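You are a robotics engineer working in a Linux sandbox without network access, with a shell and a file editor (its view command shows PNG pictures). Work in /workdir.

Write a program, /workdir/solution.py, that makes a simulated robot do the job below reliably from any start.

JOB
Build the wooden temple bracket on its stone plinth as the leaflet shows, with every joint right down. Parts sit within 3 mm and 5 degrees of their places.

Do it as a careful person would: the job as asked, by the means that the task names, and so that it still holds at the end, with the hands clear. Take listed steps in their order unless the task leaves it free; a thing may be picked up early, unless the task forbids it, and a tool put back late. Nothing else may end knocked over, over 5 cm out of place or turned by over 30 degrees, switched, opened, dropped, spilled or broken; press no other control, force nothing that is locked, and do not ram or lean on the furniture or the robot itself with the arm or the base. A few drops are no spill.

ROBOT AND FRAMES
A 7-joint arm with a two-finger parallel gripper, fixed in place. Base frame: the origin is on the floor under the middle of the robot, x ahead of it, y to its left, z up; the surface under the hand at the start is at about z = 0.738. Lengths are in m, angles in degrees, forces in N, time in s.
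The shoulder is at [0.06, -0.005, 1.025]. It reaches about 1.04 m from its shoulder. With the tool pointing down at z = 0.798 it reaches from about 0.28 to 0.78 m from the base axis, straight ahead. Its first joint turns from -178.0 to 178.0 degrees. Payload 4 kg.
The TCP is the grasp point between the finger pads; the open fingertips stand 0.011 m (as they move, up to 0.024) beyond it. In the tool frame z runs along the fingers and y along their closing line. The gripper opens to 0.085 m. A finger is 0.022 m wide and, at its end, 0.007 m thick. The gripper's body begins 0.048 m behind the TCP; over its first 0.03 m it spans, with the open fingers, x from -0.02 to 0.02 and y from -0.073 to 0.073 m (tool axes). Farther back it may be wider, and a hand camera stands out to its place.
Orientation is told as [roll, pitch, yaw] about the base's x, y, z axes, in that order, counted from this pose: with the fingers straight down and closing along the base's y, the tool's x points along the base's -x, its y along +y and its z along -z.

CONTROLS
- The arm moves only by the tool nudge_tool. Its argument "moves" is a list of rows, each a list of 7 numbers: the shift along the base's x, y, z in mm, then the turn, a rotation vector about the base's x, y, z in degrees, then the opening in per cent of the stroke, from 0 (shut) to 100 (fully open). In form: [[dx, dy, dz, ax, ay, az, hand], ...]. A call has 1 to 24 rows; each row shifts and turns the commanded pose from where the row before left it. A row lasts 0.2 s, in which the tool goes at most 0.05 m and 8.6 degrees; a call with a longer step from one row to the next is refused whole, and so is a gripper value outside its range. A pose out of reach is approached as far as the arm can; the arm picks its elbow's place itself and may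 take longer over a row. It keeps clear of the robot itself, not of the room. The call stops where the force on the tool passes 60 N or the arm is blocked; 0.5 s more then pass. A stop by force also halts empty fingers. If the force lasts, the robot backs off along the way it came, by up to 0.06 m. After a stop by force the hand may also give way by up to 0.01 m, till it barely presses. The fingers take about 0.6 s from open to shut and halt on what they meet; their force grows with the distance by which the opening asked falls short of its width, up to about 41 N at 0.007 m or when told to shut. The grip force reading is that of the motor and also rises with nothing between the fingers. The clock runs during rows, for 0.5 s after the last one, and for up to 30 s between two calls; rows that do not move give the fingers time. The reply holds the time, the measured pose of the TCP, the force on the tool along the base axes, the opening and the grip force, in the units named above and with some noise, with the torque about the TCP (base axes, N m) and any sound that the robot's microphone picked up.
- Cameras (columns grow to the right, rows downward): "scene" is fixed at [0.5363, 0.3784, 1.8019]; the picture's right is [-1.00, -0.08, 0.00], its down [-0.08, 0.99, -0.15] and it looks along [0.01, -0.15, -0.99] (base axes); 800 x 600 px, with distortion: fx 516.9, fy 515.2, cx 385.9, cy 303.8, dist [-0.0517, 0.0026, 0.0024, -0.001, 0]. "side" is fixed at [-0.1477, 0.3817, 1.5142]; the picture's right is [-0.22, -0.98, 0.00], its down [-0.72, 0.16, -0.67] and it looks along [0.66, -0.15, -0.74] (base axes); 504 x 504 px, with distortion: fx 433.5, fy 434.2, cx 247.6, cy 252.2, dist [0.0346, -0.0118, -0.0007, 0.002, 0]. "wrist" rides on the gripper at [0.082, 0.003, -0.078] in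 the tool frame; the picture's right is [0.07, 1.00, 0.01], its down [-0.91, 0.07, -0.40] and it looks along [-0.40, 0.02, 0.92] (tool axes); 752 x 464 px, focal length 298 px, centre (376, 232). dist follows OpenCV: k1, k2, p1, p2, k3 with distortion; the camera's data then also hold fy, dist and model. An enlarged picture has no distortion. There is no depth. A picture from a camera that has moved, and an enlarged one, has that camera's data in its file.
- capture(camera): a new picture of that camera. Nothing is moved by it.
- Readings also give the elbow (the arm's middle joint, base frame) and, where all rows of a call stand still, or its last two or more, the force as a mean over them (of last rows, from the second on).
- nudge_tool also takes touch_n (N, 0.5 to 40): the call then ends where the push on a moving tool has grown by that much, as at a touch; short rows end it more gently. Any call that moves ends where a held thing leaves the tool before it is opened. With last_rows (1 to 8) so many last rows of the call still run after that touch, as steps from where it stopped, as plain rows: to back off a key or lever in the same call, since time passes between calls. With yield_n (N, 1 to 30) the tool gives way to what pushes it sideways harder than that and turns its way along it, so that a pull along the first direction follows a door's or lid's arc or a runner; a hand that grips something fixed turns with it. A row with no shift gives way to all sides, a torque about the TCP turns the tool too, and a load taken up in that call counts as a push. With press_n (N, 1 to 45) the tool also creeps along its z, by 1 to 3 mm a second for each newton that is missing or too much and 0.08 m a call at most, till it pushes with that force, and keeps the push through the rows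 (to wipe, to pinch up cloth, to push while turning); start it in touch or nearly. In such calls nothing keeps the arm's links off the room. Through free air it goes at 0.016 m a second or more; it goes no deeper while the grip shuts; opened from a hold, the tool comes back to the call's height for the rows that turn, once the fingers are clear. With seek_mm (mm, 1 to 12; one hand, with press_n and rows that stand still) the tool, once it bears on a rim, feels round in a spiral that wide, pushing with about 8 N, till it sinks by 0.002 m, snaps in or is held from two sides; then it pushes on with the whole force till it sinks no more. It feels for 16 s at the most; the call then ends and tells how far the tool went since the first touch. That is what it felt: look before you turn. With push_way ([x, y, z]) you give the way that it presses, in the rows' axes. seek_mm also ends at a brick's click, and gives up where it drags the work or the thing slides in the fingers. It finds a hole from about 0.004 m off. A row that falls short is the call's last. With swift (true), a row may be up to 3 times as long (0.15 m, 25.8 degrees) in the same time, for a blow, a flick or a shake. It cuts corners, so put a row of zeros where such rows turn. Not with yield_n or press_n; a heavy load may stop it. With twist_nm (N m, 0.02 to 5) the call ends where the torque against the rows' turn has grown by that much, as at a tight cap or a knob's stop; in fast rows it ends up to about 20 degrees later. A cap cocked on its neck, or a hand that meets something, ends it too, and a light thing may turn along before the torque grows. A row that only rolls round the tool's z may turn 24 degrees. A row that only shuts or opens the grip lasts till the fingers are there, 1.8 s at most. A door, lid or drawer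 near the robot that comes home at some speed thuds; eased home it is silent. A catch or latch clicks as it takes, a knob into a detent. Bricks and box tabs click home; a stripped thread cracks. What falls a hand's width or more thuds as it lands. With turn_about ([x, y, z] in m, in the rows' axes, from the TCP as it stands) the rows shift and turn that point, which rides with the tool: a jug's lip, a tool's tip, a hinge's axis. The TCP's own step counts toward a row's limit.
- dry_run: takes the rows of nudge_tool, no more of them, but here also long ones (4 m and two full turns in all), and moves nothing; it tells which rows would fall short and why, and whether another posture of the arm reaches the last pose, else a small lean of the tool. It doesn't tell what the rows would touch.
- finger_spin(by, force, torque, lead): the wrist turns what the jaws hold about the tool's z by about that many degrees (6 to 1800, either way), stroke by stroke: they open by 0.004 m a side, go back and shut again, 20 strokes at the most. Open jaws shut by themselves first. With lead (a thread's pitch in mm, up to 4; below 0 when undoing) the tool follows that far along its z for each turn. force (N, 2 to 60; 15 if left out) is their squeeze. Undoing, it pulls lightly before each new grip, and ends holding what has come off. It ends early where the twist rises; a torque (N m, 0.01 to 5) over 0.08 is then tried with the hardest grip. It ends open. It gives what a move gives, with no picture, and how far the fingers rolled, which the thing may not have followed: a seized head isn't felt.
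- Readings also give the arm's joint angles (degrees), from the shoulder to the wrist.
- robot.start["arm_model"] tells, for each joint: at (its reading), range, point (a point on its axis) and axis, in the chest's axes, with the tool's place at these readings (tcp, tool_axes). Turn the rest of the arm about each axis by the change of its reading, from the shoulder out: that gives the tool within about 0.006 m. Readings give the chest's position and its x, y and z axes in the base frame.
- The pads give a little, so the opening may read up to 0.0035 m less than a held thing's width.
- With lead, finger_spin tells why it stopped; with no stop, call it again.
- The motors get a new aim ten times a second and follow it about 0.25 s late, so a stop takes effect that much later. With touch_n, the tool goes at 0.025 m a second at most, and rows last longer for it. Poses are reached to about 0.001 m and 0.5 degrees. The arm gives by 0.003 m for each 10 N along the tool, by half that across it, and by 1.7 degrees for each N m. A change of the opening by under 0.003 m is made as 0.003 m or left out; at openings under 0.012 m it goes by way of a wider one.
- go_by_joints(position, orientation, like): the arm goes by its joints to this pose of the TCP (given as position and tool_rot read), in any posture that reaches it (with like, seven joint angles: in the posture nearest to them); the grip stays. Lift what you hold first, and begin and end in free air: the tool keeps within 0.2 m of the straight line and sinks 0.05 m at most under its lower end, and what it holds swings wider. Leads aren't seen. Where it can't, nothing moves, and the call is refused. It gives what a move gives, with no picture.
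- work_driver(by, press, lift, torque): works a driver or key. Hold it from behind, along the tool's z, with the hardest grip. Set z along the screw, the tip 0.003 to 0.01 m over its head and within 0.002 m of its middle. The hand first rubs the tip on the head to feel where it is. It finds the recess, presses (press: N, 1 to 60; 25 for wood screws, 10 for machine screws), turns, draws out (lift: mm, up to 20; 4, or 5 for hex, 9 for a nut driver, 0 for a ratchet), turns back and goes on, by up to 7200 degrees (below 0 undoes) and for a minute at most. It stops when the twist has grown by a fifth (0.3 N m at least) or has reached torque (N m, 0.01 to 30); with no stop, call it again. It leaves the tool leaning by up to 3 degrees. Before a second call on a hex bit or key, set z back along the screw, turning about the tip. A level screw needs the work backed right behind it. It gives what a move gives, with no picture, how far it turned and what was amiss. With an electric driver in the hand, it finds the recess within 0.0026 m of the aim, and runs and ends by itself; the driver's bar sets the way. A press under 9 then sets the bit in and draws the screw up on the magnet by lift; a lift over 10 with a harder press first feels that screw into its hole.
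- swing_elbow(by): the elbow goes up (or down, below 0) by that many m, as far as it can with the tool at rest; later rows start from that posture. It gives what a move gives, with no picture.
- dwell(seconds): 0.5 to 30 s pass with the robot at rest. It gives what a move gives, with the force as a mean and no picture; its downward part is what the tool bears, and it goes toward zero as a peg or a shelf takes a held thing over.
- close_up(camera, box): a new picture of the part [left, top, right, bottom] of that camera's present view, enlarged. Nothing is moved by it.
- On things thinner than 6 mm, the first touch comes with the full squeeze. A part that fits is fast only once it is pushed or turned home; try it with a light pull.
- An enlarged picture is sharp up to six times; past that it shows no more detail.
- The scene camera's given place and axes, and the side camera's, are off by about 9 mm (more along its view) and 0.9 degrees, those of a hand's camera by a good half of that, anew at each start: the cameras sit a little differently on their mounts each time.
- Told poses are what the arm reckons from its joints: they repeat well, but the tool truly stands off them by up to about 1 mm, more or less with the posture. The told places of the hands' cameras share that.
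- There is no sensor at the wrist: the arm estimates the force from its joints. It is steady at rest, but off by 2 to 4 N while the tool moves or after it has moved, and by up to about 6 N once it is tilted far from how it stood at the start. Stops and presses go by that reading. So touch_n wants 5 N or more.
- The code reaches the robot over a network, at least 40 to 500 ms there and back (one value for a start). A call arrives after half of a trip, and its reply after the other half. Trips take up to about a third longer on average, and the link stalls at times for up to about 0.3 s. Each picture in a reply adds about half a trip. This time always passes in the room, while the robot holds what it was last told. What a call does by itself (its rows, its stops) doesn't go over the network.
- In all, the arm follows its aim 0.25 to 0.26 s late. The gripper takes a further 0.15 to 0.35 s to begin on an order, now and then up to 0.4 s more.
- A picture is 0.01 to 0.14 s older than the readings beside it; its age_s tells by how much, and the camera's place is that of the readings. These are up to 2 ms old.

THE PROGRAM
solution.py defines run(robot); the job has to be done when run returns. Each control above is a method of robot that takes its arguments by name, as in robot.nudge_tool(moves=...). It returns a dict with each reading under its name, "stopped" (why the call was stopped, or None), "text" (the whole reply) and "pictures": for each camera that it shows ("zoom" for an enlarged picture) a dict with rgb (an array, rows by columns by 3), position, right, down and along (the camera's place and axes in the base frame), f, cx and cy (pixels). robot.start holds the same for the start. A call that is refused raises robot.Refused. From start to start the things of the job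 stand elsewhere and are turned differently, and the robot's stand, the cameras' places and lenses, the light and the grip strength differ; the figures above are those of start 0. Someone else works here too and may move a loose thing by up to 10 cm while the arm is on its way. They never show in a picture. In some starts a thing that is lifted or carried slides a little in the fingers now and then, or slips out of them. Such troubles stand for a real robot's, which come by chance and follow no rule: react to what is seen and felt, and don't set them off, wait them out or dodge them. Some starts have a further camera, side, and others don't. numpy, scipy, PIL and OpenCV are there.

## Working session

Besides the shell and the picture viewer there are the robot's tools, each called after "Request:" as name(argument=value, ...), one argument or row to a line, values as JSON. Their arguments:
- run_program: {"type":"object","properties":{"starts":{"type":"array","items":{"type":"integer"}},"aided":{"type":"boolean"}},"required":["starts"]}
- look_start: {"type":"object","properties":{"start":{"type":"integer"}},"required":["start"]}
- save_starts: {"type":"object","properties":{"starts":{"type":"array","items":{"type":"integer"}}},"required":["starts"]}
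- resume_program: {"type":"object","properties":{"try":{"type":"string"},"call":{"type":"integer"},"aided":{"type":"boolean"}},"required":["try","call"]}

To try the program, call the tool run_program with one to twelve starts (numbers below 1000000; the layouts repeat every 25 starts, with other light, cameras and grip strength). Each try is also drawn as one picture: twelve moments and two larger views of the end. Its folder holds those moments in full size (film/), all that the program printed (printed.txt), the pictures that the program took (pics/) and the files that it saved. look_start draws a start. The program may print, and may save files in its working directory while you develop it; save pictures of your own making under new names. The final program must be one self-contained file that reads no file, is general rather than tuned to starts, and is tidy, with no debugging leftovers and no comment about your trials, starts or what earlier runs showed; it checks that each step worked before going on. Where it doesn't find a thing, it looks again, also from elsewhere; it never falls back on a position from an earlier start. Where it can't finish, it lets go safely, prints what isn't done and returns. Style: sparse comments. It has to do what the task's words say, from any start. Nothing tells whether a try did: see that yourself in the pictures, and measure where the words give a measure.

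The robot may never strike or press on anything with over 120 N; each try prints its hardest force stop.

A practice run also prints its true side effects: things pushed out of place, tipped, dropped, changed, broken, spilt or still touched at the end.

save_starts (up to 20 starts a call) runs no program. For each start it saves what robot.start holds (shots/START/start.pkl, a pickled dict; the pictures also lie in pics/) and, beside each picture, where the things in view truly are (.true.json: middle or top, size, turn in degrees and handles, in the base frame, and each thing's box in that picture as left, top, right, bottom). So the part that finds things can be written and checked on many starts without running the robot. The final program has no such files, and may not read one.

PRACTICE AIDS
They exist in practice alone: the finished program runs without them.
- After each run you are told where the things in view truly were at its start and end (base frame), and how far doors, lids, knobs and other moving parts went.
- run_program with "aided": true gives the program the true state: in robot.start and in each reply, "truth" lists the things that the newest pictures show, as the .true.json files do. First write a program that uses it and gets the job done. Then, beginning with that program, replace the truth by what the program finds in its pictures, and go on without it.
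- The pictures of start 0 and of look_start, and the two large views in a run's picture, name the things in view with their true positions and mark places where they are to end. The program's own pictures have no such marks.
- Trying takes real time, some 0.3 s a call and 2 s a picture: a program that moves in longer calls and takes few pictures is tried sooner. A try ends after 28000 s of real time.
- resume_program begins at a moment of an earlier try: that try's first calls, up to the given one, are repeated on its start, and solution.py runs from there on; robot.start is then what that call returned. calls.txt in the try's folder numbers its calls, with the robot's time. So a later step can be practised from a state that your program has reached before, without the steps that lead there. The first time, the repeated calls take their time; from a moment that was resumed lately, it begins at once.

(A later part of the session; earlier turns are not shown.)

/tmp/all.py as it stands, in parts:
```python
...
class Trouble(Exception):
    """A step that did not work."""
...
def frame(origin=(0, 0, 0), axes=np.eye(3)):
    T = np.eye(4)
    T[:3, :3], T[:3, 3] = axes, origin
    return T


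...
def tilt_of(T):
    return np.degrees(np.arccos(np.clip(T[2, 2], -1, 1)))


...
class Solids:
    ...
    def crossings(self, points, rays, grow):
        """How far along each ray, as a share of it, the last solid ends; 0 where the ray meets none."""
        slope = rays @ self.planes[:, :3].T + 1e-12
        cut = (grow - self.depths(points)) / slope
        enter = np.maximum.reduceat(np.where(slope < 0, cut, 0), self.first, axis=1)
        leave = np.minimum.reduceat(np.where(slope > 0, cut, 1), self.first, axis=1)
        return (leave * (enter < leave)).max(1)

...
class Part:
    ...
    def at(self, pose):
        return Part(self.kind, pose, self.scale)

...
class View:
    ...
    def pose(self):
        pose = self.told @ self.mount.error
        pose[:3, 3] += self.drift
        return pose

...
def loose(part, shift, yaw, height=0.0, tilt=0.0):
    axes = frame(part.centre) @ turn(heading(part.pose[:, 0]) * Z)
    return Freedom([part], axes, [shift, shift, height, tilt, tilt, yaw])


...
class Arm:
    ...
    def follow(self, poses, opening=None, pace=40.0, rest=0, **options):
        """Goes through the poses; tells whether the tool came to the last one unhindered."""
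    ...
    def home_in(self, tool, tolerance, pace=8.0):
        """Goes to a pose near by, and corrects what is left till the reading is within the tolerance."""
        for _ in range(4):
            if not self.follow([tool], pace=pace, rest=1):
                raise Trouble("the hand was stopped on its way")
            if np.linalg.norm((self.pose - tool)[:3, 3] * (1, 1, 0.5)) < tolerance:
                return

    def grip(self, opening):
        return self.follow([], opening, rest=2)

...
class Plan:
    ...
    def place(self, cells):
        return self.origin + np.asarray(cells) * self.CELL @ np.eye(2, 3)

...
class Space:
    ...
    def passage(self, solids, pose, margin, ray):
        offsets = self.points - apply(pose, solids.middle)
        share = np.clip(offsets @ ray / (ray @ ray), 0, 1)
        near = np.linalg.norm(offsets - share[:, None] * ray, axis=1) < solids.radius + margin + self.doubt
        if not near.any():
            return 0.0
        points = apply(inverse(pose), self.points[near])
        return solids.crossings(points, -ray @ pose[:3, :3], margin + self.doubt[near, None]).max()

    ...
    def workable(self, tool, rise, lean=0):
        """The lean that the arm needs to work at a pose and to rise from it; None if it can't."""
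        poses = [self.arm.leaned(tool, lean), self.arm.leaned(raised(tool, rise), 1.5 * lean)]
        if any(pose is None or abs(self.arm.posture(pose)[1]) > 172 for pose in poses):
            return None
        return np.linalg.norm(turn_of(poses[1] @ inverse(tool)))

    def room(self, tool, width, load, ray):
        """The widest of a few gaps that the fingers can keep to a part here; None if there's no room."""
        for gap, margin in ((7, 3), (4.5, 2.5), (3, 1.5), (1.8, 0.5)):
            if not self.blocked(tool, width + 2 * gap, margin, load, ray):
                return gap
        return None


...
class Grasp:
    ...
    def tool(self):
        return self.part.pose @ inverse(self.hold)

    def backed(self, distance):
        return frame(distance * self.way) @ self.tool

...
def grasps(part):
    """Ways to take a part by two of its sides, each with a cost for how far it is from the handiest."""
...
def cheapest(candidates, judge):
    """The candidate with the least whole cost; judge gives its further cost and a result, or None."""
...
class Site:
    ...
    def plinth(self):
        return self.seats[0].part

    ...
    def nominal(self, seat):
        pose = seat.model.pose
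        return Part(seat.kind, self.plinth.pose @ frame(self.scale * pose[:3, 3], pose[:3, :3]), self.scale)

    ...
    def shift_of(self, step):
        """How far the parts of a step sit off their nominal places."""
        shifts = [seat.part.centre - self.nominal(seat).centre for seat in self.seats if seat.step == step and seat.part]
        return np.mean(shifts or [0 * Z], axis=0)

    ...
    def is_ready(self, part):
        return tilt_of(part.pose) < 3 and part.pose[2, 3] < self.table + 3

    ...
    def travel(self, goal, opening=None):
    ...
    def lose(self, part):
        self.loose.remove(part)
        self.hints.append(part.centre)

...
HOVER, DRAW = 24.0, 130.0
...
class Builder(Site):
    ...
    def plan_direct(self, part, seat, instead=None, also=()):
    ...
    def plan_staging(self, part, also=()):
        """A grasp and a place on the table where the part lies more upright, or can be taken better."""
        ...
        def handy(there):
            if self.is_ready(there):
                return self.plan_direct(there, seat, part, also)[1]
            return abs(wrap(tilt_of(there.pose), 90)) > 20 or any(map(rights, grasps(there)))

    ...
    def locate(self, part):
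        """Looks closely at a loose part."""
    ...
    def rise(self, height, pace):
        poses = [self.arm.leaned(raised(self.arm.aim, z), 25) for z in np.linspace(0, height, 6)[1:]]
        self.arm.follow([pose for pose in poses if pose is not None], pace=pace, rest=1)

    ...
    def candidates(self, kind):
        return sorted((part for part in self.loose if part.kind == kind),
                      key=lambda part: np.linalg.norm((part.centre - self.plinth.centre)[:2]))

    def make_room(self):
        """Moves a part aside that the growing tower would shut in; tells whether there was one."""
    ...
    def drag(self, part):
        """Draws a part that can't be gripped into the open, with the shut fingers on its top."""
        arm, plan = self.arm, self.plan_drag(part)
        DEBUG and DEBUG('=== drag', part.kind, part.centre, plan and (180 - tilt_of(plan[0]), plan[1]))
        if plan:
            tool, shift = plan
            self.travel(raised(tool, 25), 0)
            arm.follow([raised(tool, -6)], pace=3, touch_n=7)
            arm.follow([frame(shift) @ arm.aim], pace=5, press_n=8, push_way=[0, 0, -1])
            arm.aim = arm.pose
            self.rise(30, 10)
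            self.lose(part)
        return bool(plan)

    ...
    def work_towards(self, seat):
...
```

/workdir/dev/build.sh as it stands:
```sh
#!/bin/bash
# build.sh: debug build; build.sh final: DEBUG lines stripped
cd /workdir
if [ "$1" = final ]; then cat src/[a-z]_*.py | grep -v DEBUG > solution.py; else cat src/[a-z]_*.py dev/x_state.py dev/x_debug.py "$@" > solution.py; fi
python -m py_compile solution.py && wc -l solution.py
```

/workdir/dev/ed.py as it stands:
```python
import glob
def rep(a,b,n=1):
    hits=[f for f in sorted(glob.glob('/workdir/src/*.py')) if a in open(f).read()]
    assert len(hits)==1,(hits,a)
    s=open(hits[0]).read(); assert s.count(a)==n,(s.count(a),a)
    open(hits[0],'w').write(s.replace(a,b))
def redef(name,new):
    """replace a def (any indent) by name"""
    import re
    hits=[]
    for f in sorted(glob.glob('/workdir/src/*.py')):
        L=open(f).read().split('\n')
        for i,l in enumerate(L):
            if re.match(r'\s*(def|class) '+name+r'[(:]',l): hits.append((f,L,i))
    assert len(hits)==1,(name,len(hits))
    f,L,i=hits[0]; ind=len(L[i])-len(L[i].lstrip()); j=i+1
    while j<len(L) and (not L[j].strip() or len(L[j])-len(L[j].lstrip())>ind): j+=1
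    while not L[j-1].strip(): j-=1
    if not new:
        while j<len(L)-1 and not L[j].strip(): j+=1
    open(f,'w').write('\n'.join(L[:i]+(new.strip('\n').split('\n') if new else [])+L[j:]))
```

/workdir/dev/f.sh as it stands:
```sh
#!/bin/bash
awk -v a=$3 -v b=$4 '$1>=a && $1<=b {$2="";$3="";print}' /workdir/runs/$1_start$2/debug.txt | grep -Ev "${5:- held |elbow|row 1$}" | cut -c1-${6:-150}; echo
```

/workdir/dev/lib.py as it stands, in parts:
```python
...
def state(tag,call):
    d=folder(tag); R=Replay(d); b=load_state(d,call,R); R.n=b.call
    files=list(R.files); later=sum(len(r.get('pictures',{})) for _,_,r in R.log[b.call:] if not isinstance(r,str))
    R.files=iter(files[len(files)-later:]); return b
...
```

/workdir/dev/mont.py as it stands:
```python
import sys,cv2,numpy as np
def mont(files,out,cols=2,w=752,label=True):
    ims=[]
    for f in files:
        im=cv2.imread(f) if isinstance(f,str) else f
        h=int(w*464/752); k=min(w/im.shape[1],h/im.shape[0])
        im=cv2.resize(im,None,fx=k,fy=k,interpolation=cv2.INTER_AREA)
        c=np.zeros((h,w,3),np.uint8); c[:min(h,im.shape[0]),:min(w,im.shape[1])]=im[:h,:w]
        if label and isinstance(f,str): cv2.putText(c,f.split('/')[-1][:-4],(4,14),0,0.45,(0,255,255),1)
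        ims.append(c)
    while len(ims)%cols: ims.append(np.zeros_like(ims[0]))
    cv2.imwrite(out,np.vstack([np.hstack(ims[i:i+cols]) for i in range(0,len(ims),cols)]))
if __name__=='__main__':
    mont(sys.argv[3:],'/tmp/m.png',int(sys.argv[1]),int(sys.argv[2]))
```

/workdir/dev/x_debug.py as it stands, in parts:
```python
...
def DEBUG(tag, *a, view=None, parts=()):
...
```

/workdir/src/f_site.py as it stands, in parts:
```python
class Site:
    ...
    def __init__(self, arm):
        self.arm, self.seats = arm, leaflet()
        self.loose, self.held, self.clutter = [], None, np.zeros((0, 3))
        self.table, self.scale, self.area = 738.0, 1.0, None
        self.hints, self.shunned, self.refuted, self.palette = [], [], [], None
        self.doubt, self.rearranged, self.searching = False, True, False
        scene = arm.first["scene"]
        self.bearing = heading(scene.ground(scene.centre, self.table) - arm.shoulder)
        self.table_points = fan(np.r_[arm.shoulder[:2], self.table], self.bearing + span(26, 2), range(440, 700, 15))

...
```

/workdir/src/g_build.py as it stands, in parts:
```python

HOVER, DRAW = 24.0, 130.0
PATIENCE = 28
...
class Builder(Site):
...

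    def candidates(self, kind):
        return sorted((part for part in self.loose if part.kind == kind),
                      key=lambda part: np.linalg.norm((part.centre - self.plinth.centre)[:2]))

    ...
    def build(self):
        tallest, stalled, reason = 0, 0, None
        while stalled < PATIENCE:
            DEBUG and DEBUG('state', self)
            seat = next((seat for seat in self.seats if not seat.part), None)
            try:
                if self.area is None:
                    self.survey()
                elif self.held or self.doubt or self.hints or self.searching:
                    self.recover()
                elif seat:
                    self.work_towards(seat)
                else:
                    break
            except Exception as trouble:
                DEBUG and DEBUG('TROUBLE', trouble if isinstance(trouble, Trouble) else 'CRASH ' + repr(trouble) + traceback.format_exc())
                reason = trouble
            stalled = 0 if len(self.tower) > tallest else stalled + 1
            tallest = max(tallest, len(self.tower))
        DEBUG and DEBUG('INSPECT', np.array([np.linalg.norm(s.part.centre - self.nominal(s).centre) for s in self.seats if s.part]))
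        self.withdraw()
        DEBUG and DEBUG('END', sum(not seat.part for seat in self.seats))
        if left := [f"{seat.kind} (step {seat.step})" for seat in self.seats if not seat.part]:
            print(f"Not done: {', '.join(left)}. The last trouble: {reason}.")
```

View /tmp/m.png

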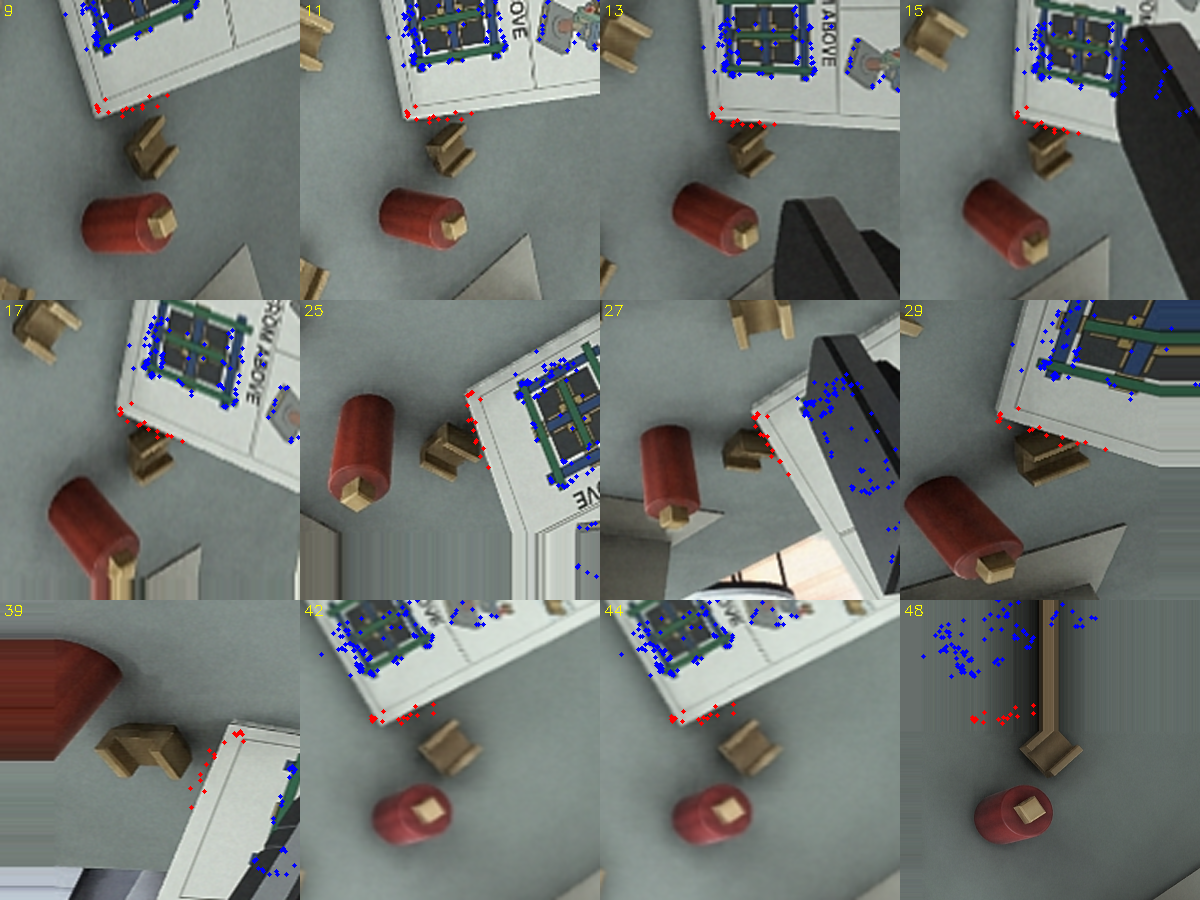

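```bash
cd /workdir/dev; cat > e.py <<'E'
from ed import *
rep("""        return solids.crossings(points, -ray @ pose[:3, :3], margin + self.doubt[near, None]).max()""",
"""        margins = margin + np.clip(margin / 3, 0, 1) * self.doubt[near, None]
        return solids.crossings(points, -ray @ pose[:3, :3], margins).max()""")
rep("""                return self.plan_direct(there, seat, part, also)[1]
""","""                grasp = self.plan_direct(there, seat, part, also)[1]
                return grasp and grasp.way[2] == 1
""")
rep("""            arm.follow([frame(shift) @ arm.aim], pace=5, press_n=8, push_way=[0, 0, -1])
""","""            arm.follow([arm.aim] * 6 + [frame(shift) @ arm.aim], pace=5, press_n=8, push_way=[0, 0, -1])
""")
E
python e.py; cat > t1.py <<'E'
from lib import *
b=state('30:39',313)
part=b.candidates('grooved block')[0]; seat=next(s for s in b.seats if not s.part)
c,g,p=b.plan_direct(part,seat); print(c, g and (g.gap,g.way,g.tool[:3,2],g.hold[:3,3]))
for tag,call in (('30:25',53),('30:38',103)):
    b=state(tag,call)
    def stage(part,also=()):
        t=time.time(); c,g,there=b.plan_staging(part,also); print(part.kind,part.centre,b.plinth.centre,c,g and there.centre,time.time()-t)
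        if g: b.loose.remove(part); b.loose.append(there)
        return bool(g)
    b.stage=stage
    for _ in range(4):
        if not b.make_room(): break
E
python t1.py; cd ..; grep -E "SEATED|INSPECT|fitted" -A0 runs/030_start36/debug.txt | cut -c1-190; grep -A2 INSPECT runs/030_start36/debug.txt
```

```text
7.8466245899661615 (1.8, array([-0.41, -0.58,  0.71]), array([ 0.41,  0.58, -0.71]), array([-12.23,   0.  ,  29.69]))
green beam [491.77 378.63 747.29] [565.7  321.22 761.85] 0.47346172839506173 [725.7  -18.78 747.29] 14.184597969055176
blue beam [511.65 424.05 745.71] [551.24 311.44 761.46] 0.24166530612244896 [751.24  91.44 745.71] 3.6743030548095703
blue beam [760.86 270.98 745.71] [551.24 311.44 761.46] inf None 0.07401680946350098
 79  124  141 SEATED column [ 0.27  0.26 -0.  ] 0.45
--
 97  154  170 SEATED large cross block [ 0.2   0.43 -0.  ] 0.07
--
115  188  199 SEATED short blue arm [-0.51  0.59 -0.  ] 0.10
--
136  222  230 SEATED short green arm [ 0.25 -0.38 -0.  ] 0.16
--
153  249  257 SEATED small cross block [ 0.13  0.31 -0.  ] 0.11
--
174  282  287 SEATED grooved block [-0.4   0.08 -0.  ] 0.20
--
193  316  319 SEATED grooved block [-0.11 -0.07  0.  ] -0.10
--
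211  345  350 SEATED grooved block [ 0.85 -0.71 -0.  ] 0.28
--
228  372  376 SEATED grooved block [ 0.92 -0.8   0.  ] 0.23
--
247  404  407 SEATED long blue arm [ 0.29  0.56 -0.  ] 0.09
--
268  435  442 SEATED long green arm [ 0.57  0.33 -0.  ] 0.05
--
285  461  471 SEATED grooved block [ 1.37  0.73 -0.  ] -0.01
--
302  488  503 SEATED grooved block [-0.12  0.86 -0.  ] 0.11
--
322  524  540 SEATED grooved block [ 0.31 -0.8  -0.  ] -0.10
--
339  552  570 SEATED grooved block [ 0.45 -1.79  0.  ] 0.48
--
355  578  598 SEATED blue beam [ 0.11 -2.01 -0.  ] 0.20
--
374  615  628 SEATED blue beam [ 1.1  -1.69  0.  ] 0.39
--
394  653  686 SEATED green beam [ 1.28 -0.07 -0.  ] -0.02
402  671  697   fitted 0.77 [ 0.22  0.46 -0.  ] ([0.17 0.4  1.03] [-0.38  0.06  0.88] [ 0.2  -0.48  0.96]) (0.66 0.86 0.97 0.94 0.86 0.91 0.96 0.72 0.86 0.87 0.94 0.85 0.88 0.87 0.85 0.87 0.
--
421  713  765 SEATED green beam [ 2.74  0.59 -0.  ] 0.00
429  731  776   fitted 0.79 [-0.09 -0.2  -0.  ] ([-0.09  0.35  0.98] [-0.05 -0.46  0.74] [0.14 0.11 0.88]) (0.54 0.94 0.94 0.89 0.98 0.91 0.89 0.96 0.89 0.86 0.92 0.85 0.81 0.89 0.88 0.90 0.
--
429  731  776 INSPECT [0.   0.72 1.13 1.35 1.56 1.66 1.59 1.63 1.33 1.81 1.92 2.17 1.92 2.07 2.36 2.48 2.75 2.85 2.11 3.02]
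429  731  776 INSPECT [0.   0.72 1.13 1.35 1.56 1.66 1.59 1.63 1.33 1.81 1.92 2.17 1.92 2.07 2.36 2.48 2.75 2.85 2.11 3.02]
430  738  779 END 0
```

```bash
cd /workdir; dev/f.sh 030 36 228 431 " held |elbow|row 1$|nudge|close_up|capture|sits|locate|gripped" 140 | tail -75
```

```text
257   tower [ 0.45 -0.04 -0. ] 0.91 (0.75 1.00 1.00 0.95)
262   sight ([ 0.03 -0.88 27.09] [-0.03 0.13 0.05]) F [ 0.3 -0.1 0.1]
265   sight ([-0.26 0.58 0.56] [-0.04 0.07 0.03]) F [-0.6 -0.7 -0.8]
265   tower [-0.62 0.43 -0. ] 0.88 (0.74 0.95 0.00 0.97)
268   tower [-0.87 0.12 -0. ] 0.93 (0.98 0.65 0.94 0.96 0.97)
268   SEATED long green arm [ 0.57 0.33 -0. ] 0.05
268   === plan grooved block [796.02 36.53 751.08] (7 15.01 15.00 [-3.53 0. 30.79])
277   sight ([-0.04 0.41 22.53] [-0.05 -0.41 0.41]) F [-0.3 1. -1.9]
277   tower [-0.28 0.22 0. ] 0.97 (0.99)
280   sight ([ 0.2 -0.08 8.79] [-0.05 -0.34 -0.1 ]) F [-0.9 1. -0.9]
282   sight ([ 0.4 -0.2 -0.31] [ 0. 0.33 -0.09]) F [-0.5 1.4 -2.4]
282   tower [ 0.06 -0.11 0. ] 0.96 (1.00)
285   tower [0.28 0.42 0. ] 0.95 (0.93 1.00)
285   SEATED grooved block [ 1.37 0.73 -0. ] -0.01
285   === plan grooved block [629.71 -51.86 751.08] (7 15.01 15.00 [-3.53 0. 30.79])
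294   sight ([ 0.02 1.17 21.88] [ 0.31 -0.1 0.04]) F [-1.5 0.3 -0.8]
294   tower [-0.19 0.02 0. ] 0.96 (1.00)
297   sight ([0.25 0.31 8.86] [ 0.49 -0.06 0.04]) F [-1. 2.1 -0.3]
299   sight ([-0.74 -0.38 0.39] [-0.2 0.03 0.04]) F [-0.4 0.8 -2.6]
299   tower [ 0.01 -0.2 -0. ] 0.97 (1.00)
302   tower [-0.18 -0.51 -0. ] 0.94 (0.94 1.00)
302   SEATED grooved block [-0.12 0.86 -0. ] 0.11
302   === plan grooved block [310.32 254.08 751.08] (7 15.01 15.00 [-3.53 -0. 30.79])
313   sight ([ 1.47 -0.25 22.28] [0.25 0.03 0.23]) F [-4. -0.4 -0.6]
313   tower [ 0.47 0.12 -0. ] 0.99 (0.99)
317   sight ([0.8 0.07 9.43] [ 0.07 -0.11 -0.11]) F [ 0.4 0.7 -1.5]
319   sight ([0.3 0.06 0.25] [ 0.09 -0.12 -0.05]) F [-0.5 0.6 -0.2]
319   tower [ 0.49 -0.11 0. ] 0.98 (1.00)
322   tower [ 0.4 0.09 -0. ] 0.96 (0.97 1.00)
322   SEATED grooved block [ 0.31 -0.8 -0. ] -0.10
322   === plan grooved block [791.42 -31.29 751.08] (7 15.01 15.00 [-3.53 -0. 30.79])
331   sight ([ 0.15 0.63 21.38] [0.19 0.32 0.04]) F [-0.6 1.4 -0.7]
331   tower [-0.7 0.4 0. ] 0.91 (0.97)
334   sight ([-0.04 0. 9.18] [-0.2 0.1 0.04]) F [0.6 1.1 0.1]
336   sight ([-0.63 0.82 1.49] [-0.1 0.15 0. ]) F [-2.5 -0.8 1.1]
336   tower [-0.95 -0.73 0. ] 0.89 (0.99)
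339   tower [0.46 0.75 0. ] 0.91 (0.93 0.98)
339   SEATED grooved block [ 0.45 -1.79 0. ] 0.48
339   === plan blue beam [450.42 362.95 751.08] (7 10.01 15.00 [-33.82 -0. 28.6 ])
347   sight ([-0.44 -0.72 23.75] [-0.03 -0.18 -0.24]) F [-0.7 2. -2.1]
347   tower [ 0.8 0.44 -0. ] 0.92 (0.00)
350   sight ([-0.33 0.03 10.95] [-0.01 -0.24 -0.22]) F [ 0.2 1.3 -1.2]
352   sight ([ 0.19 -0.35 -0.56] [-0.03 -0.32 0.25]) F [0.2 1. 0.2]
352   tower [-0.16 -0.26 -0. ] 0.94 (1.00)
355   tower [ 0.24 -0.15 -0. ] 0.93 (0.97 0.93)
355   SEATED blue beam [ 0.11 -2.01 -0. ] 0.20
355   === plan blue beam [359.84 466.92 751.08] (7 10.01 15.00 [-33.82 0. 28.6 ])
366   sight ([ 1.36 -0.99 21.91] [-0.06 0.9 0.12]) F [-1.5 1.6 -1.5]
366   tower [-0.47 -0.19 0. ] 0.94 (0.00)
369   sight ([-0.12 0.28 11.58] [ 0.1 -0.1 0.08]) F [-0.5 1.1 -1.6]
371   sight ([0.24 0.43 0.15] [ 0.14 -0.1 0.09]) F [-0.3 0.5 -0.9]
371   tower [-0.13 -0.36 -0. ] 0.97 (0.98)
374   tower [-0.81 -0.33 -0. ] 0.94 (0.96 0.98)
374   SEATED blue beam [ 1.1 -1.69 0. ] 0.39
374   === plan green beam [323.87 499.35 751.08] (1.80 13.01 15.00 [-33.05 -0. 25.7 ])
385   sight ([-0.38 0.14 34.06] [-0.03 -0.43 -0.08]) F [ 0.2 0.1 -0.5]
385   tower [ 0.7 -0.07 0. ] 0.93 (0.00 0.97 0.00)
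388   sight ([ 0.04 -0.21 23.18] [ 0.02 0.18 -0.12]) F [-0.1 -0.2 -0.1]
391   sight ([-0.33 -0.25 0.28] [-0.1 -0.33 0.19]) F [-0.8 0.3 0.4]
391   tower [ 0.13 -0.01 0. ] 0.95 (0.98 1.00 0.00)
394   tower [-0.24 -0.8 -0. ] 0.93 (1.00 0.90 0.98 0.00)
394   SEATED green beam [ 1.28 -0.07 -0. ] -0.02
402   fitted 0.77 [ 0.22 0.46 -0. ] ([0.17 0.4 1.03] [-0.38 0.06 0.88] [ 0.2 -0.48 0.96]) (0.66 0.86 0.97 0.94 0.86 0.91 0.96 0.72 0.86 0.87
402   === plan green beam [313.56 534.82 751.08] (7 13.01 15.00 [-33.05 -0. 25.7 ])
412   sight ([-1.32 0.74 34.69] [ 0.04 0.45 -0.07]) F [-0.3 -1.2 -0.5]
412   tower [-0.47 0.92 -0. ] 0.93 (0.00 0.84 1.00)
415   sight ([-0.11 0.13 23.66] [-0. -0.07 -0.1 ]) F [-0.5 1.8 0.3]
418   sight ([-0.31 -0.1 0.91] [ 0.16 0.34 -0.06]) F [ 0.4 0. -0.4]
418   tower [-0.94 -0.14 -0. ] 0.96 (0.00 1.00 0.00)
421   tower [-0.08 -0.15 -0. ] 0.95 (1.00 0.99 0.99 0.98)
421   SEATED green beam [ 2.74 0.59 -0. ] 0.00
429   fitted 0.79 [-0.09 -0.2 -0. ] ([-0.09 0.35 0.98] [-0.05 -0.46 0.74] [0.14 0.11 0.88]) (0.54 0.94 0.94 0.89 0.98 0.91 0.89 0.96 0.89 0.
429   INSPECT [0. 0.72 1.13 1.35 1.56 1.66 1.59 1.63 1.33 1.81 1.92 2.17 1.92 2.07 2.36 2.48 2.75 2.85 2.11 3.02]
430   END 0
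```

```bash
cd /workdir/dev; cat > e.py <<'E'
from ed import *
redef('pick','''
    def take_hold(self, grasp, clear):
        """Comes to a part from that far off and grips it."""
        arm, part, hover = self.arm, grasp.part, grasp.depth + HOVER
        self.travel(grasp.backed(clear), grasp.width + 2 * grasp.gap)
        try:
            if clear > hover:
                arm.home_in(grasp.backed(hover), 2, pace=15)
            self.locate(part)
            arm.home_in(grasp.backed(grasp.depth + 8), 0.8)
            if not arm.follow([grasp.tool], pace=4, touch_n=9):
                raise Trouble(f"the fingers met something at the {part.kind}")
            arm.grip(0)
            DEBUG and DEBUG('gripped', arm.opening, grasp.width, arm.force)
            if not -4.5 < arm.opening - grasp.width < 2:
                arm.grip(max(arm.opening, grasp.width) + 2 * grasp.gap)
                raise Trouble(f"the fingers missed the {part.kind}")
        except Trouble:
            if part in self.loose:
                self.lose(part)
            self.shunned.append(grasp.tool)
            arm.follow([grasp.backed(clear)], pace=15)
            raise

    def pick(self, grasp):
        arm, part, upward = self.arm, grasp.part, grasp.way[2] == 1
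        clear = grasp.depth + HOVER if upward else DRAW
        self.take_hold(grasp, clear)
        self.loose.remove(part)
        self.held, self.width = part.at(grasp.hold), arm.opening
        if not arm.follow([grasp.backed(14 if self.is_ready(part) and upward else clear)], pace=7):
            raise Trouble(f"the {part.kind} did not come up")
''')
rep('''    def candidates(self, kind):''','''    def worst_offset(self):
        return max(np.linalg.norm(seat.part.centre - self.nominal(seat).centre) for seat in self.seats)

    def true_up(self):
        """The play of the joints adds up, so the top is slid back over the plinth's middle by its long green arm."""
        def judge(grasp):
            if space.workable(grasp.tool, 50) is not None:
                grasp.gap = space.room(grasp.tool, grasp.width, None, 500 * Z)
            return grasp.gap and (8 / grasp.gap ** 2, None)

        self.truings, self.doubt = self.truings + 1, True
        arm, part = self.arm, next(part for part in self.tower if part.kind == "long green arm")
        space, shift = self.space(part), (self.shift_of(10) + self.shift_of(12)) * (-0.5, -0.5, 0)
        if grasp := cheapest(grasps(part), judge)[1]:
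            DEBUG and DEBUG('=== truing', self.worst_offset(), shift, grasp.gap, grasp.depth, 180 - tilt_of(grasp.tool))
            self.take_hold(grasp, grasp.depth + HOVER)
            try:
                arm.home_in(frame(shift) @ grasp.tool, 0.5, pace=1)
            finally:
                arm.grip(arm.opening + 8)
                self.rise(50, 10)

    def candidates(self, kind):''')
rep('''                    self.work_towards(seat)
                else:''','''                    self.work_towards(seat)
                elif self.worst_offset() > SLACK and self.truings < 3:
                    self.true_up()
                else:''')
rep('HOVER, DRAW = 24.0, 130.0','HOVER, DRAW, SLACK = 24.0, 130.0, 2.2')
rep('''        self.doubt, self.rearranged, self.searching = False, True, False
''','''        self.doubt, self.rearranged, self.searching, self.truings = False, True, False, 0
''')
rep('''            print(f"Not done: {', '.join(left)}. The last trouble: {reason}.")''','''            print(f"Not done: {', '.join(left)}. The last trouble: {reason}.")
        elif self.worst_offset() > 3:
            print(f"Not done: a part sits {self.worst_offset():.1f} mm off its place.")''')
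E
python e.py; cat > t1.py <<'E'
from lib import *
for s in (36,26,29,33,35,40,42,43,44):
    b=state(f'30:{s}',999)
    part=b.seats[11].part; space=b.space(part)
    def judge(grasp):
        if space.workable(grasp.tool, 50) is not None:
            grasp.gap = space.room(grasp.tool, grasp.width, None, 500 * Z)
        return grasp.gap and (8 / grasp.gap ** 2, None)
    c,g,_=cheapest(grasps(part),judge)
    print(s,round(b.worst_offset(),2),[b.shift_of(k)[:2] for k in (2,3,5,9,10,11,12)],g and (g.gap,round(g.depth),round(180-tilt_of(g.tool))))
E
python t1.py | sed 's/array//g'; cd ..; dev/f.sh 030 38 205 222; dev/f.sh 030 40 120 131; cat dev/x_debug.py
```

```text
36 3.02 [([0.4, 0.6]), ([0.35, 1.07]), ([0.65, 1.42]), ([0.71, 2.05]), ([0.49, 2.07]), ([0.23, 2.79]), ([0.14, 2.54])] (7, 13, 15)
26 1.93 [([ 0.68, -0.  ]), ([0.83, 0.09]), ([1.03, 0.03]), ([0.93, 0.14]), ([1.31, 0.02]), ([1.39, 0.56]), ([1.46, 0.41])] (7, 13, 15)
29 1.19 [([ 0.19, -0.16]), ([ 0.04, -0.28]), ([ 0.01, -0.22]), ([ 0.19, -0.35]), ([ 0.07, -0.46]), ([ 0.41, -0.79]), ([ 0.23, -0.66])] (7, 13, 15)
33 2.1 [([ 0.44, -0.08]), ([ 0.42, -0.2 ]), ([0.69, 0.11]), ([ 1.21, -0.22]), ([ 1.26, -0.3 ]), ([ 1.44, -0.27]), ([ 1.45, -0.16])] (7, 14, 15)
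35 1.98 [([0.59, 0.27]), ([0.97, 0.55]), ([0.91, 0.06]), ([0.83, 0.64]), ([1.07, 0.58]), ([1.46, 0.67]), ([1.36, 0.54])] (7, 14, 15)
40 2.12 [([ 0.28, -0.25]), ([-0.1 , -0.19]), ([-0.03, -0.32]), ([-0.17, -0.06]), ([-0.41,  0.02]), ([-1.04,  0.57]), ([-0.83,  0.43])] (7, 13, 15)
42 1.09 [([-0.74,  0.52]), ([-0.84,  0.46]), ([-0.85,  0.26]), ([-0.02, -0.28]), ([-0.03, -0.17]), ([0.48, 0.27]), ([0.47, 0.15])] (7, 14, 15)
43 1.25 [([ 0.03, -0.15]), ([ 0.27, -0.22]), ([ 0.09, -0.26]), ([ 0.39, -0.1 ]), ([ 0.24, -0.59]), ([ 0.29, -0.71]), ([ 0.45, -0.66])] (7, 12, 15)
44 1.71 [([0.11, 0.13]), ([0.37, 0.23]), ([0.58, 0.1 ]), ([ 0.75, -0.17]), ([ 0.92, -0.35]), ([ 0.75, -0.73]), ([ 0.72, -0.56])] (7, 14, 15)
206   === make room blue beam
206   === staging blue beam [351.24 371.44 745.71] 0.00 ([351.24 371.44 745.71] 0.00 7 10.50 15.00 [0. 0. 1.])
209   locate blue beam [0.43 0.32 0.15] 0.91
212   gripped 19.10 18.91 [-0.4 -1.4 2.4]
214   TROUBLE the hand was stopped on its way
215   opening 0.00 19.10 [377.6 368.4 786.2]
215   examine [351.08 371.72 759.81] (blue beam)

121   tower [ 0.26 -0.04 0. ] 0.96 (0.95 0.97)
121   sits short blue arm 0.94 156.50 [-0.02 -0.02 -0.1 ] 0.20
121   SEATED short blue arm [ 0.41 -0.22 0. ] 0.19
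121   === plan short green arm [196.24 352.05 752.01] (7 9.83 15.00 [19.84 0. 46.88])
124   locate short green arm [ 0.16 0.23 -0.2 ] 0.97
127   gripped 17.60 17.70 [ 0.6 1.7 -0.5]
128   TROUBLE the short green arm did not come up
129   opening 0.00 17.60 [169.9 369.9 791. ]
129   examine [195.82 352.28 765.65] (short green arm)

np.set_printoptions(precision=2, suppress=True, linewidth=200)
_t0 = time.time(); _summary = []; _states = {}; RESUME = None; STOP = 99; LIMIT = 2400
class _Spy:
    def __init__(self, robot):
        self.robot, self.start, self.Refused, self.n, self.log, self.truth, self.t = robot, robot.start, robot.Refused, 0, [], None, 0
    def __getattr__(self, name):
        def call(**kw):
            self.n += 1
            if time.time() - _t0 > LIMIT: _summary.append('TIME CAP'); raise KeyboardInterrupt
            try:
                r = getattr(self.robot, name)(**kw)
            except self.Refused as e:
                self.log.append((name, kw, str(e))); DEBUG('REFUSED', str(e)); raise
            self.log.append((name, kw, {k: ({c: {a: b for a, b in p.items() if a != 'rgb'} for c, p in v.items()} if k == 'pictures' else v) for k, v in r.items()}))
            self.truth = r.get('truth') or self.truth; self.t = r.get('time_s', self.t)
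            for line in r['text'].splitlines():
                if any(w in line for w in ('sound', 'reach', 'heard', 'short')): DEBUG('!!', line)
            return r
        return call
def _fmt(a):
    if isinstance(a, (float, np.floating)): return '%.2f' % a
    if isinstance(a, (list, tuple)): return '(' + ' '.join(map(_fmt, a)) + ')'
    return str(a)
def DEBUG(tag, *a, view=None, parts=()):
    if tag == 'identify': return
    if tag == 'state':
        _states[_spy.n] = dump_state(a[0])
        if len(a[0].tower) >= STOP: raise KeyboardInterrupt
        return
    line = ' '.join(['%3d %4.0f %4.0f' % (_spy.n, _spy.t, time.time() - _t0), tag, *map(_fmt, a)])
    open('debug.txt', 'a').write(line + '\n')
    if tag in ('TROUBLE', 'END'): _summary.append(line[:4] + line[14:100].replace('TROUBLE', ''))
    for k, view in enumerate([] if view is None else view if isinstance(view, list) else [view]):
        im = view.rgb[..., ::-1].copy()
        for t in trace_all([view], parts, (), 2):
            g, tr = t.match(t.part.world(t.points), 0.3)
            for p, q in zip(t.origin, tr):
                cv2.circle(im, tuple(int(x) for x in p * 16), 12, (255, 255, 0) if q > 0.25 else (255, 0, 255), -1, cv2.LINE_AA, 4)
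        cv2.imwrite('v%03d_%s%s.jpg' % (_spy.n, tag.strip(), k or ''), im)
_run = run
def run(robot):
    global _spy
    _spy = _Spy(robot)
    try:
        if RESUME:
            folder, call = RESUME
            _spy.start, log, _ = pickle.load(open(folder + '/log.pkl', 'rb'))
            _spy.log, _spy.n = log[:call], call
            b = load_state(folder, call, _spy); assert b.call == call
            b.build()
        else:
            _run(_spy)
    except KeyboardInterrupt: pass
    except Exception:
        DEBUG('CRASH', traceback.format_exc()); _summary.append(traceback.format_exc()[-200:])
    print('\n'.join(_summary[:3] + _summary[3:][-4:]))
    pickle.dump((_spy.start, _spy.log, _states), open('log.pkl', 'wb'))
```

```bash
cd /workdir; echo "SLACK = 0.9" > /tmp/slack.py; dev/build.sh /tmp/slack.py; tail -3 solution.py
```

```text
2399 solution.py
    print('\n'.join(_summary[:3] + _summary[3:][-4:]))
    pickle.dump((_spy.start, _spy.log, _states), open('log.pkl', 'wb'))
SLACK = 0.9
```

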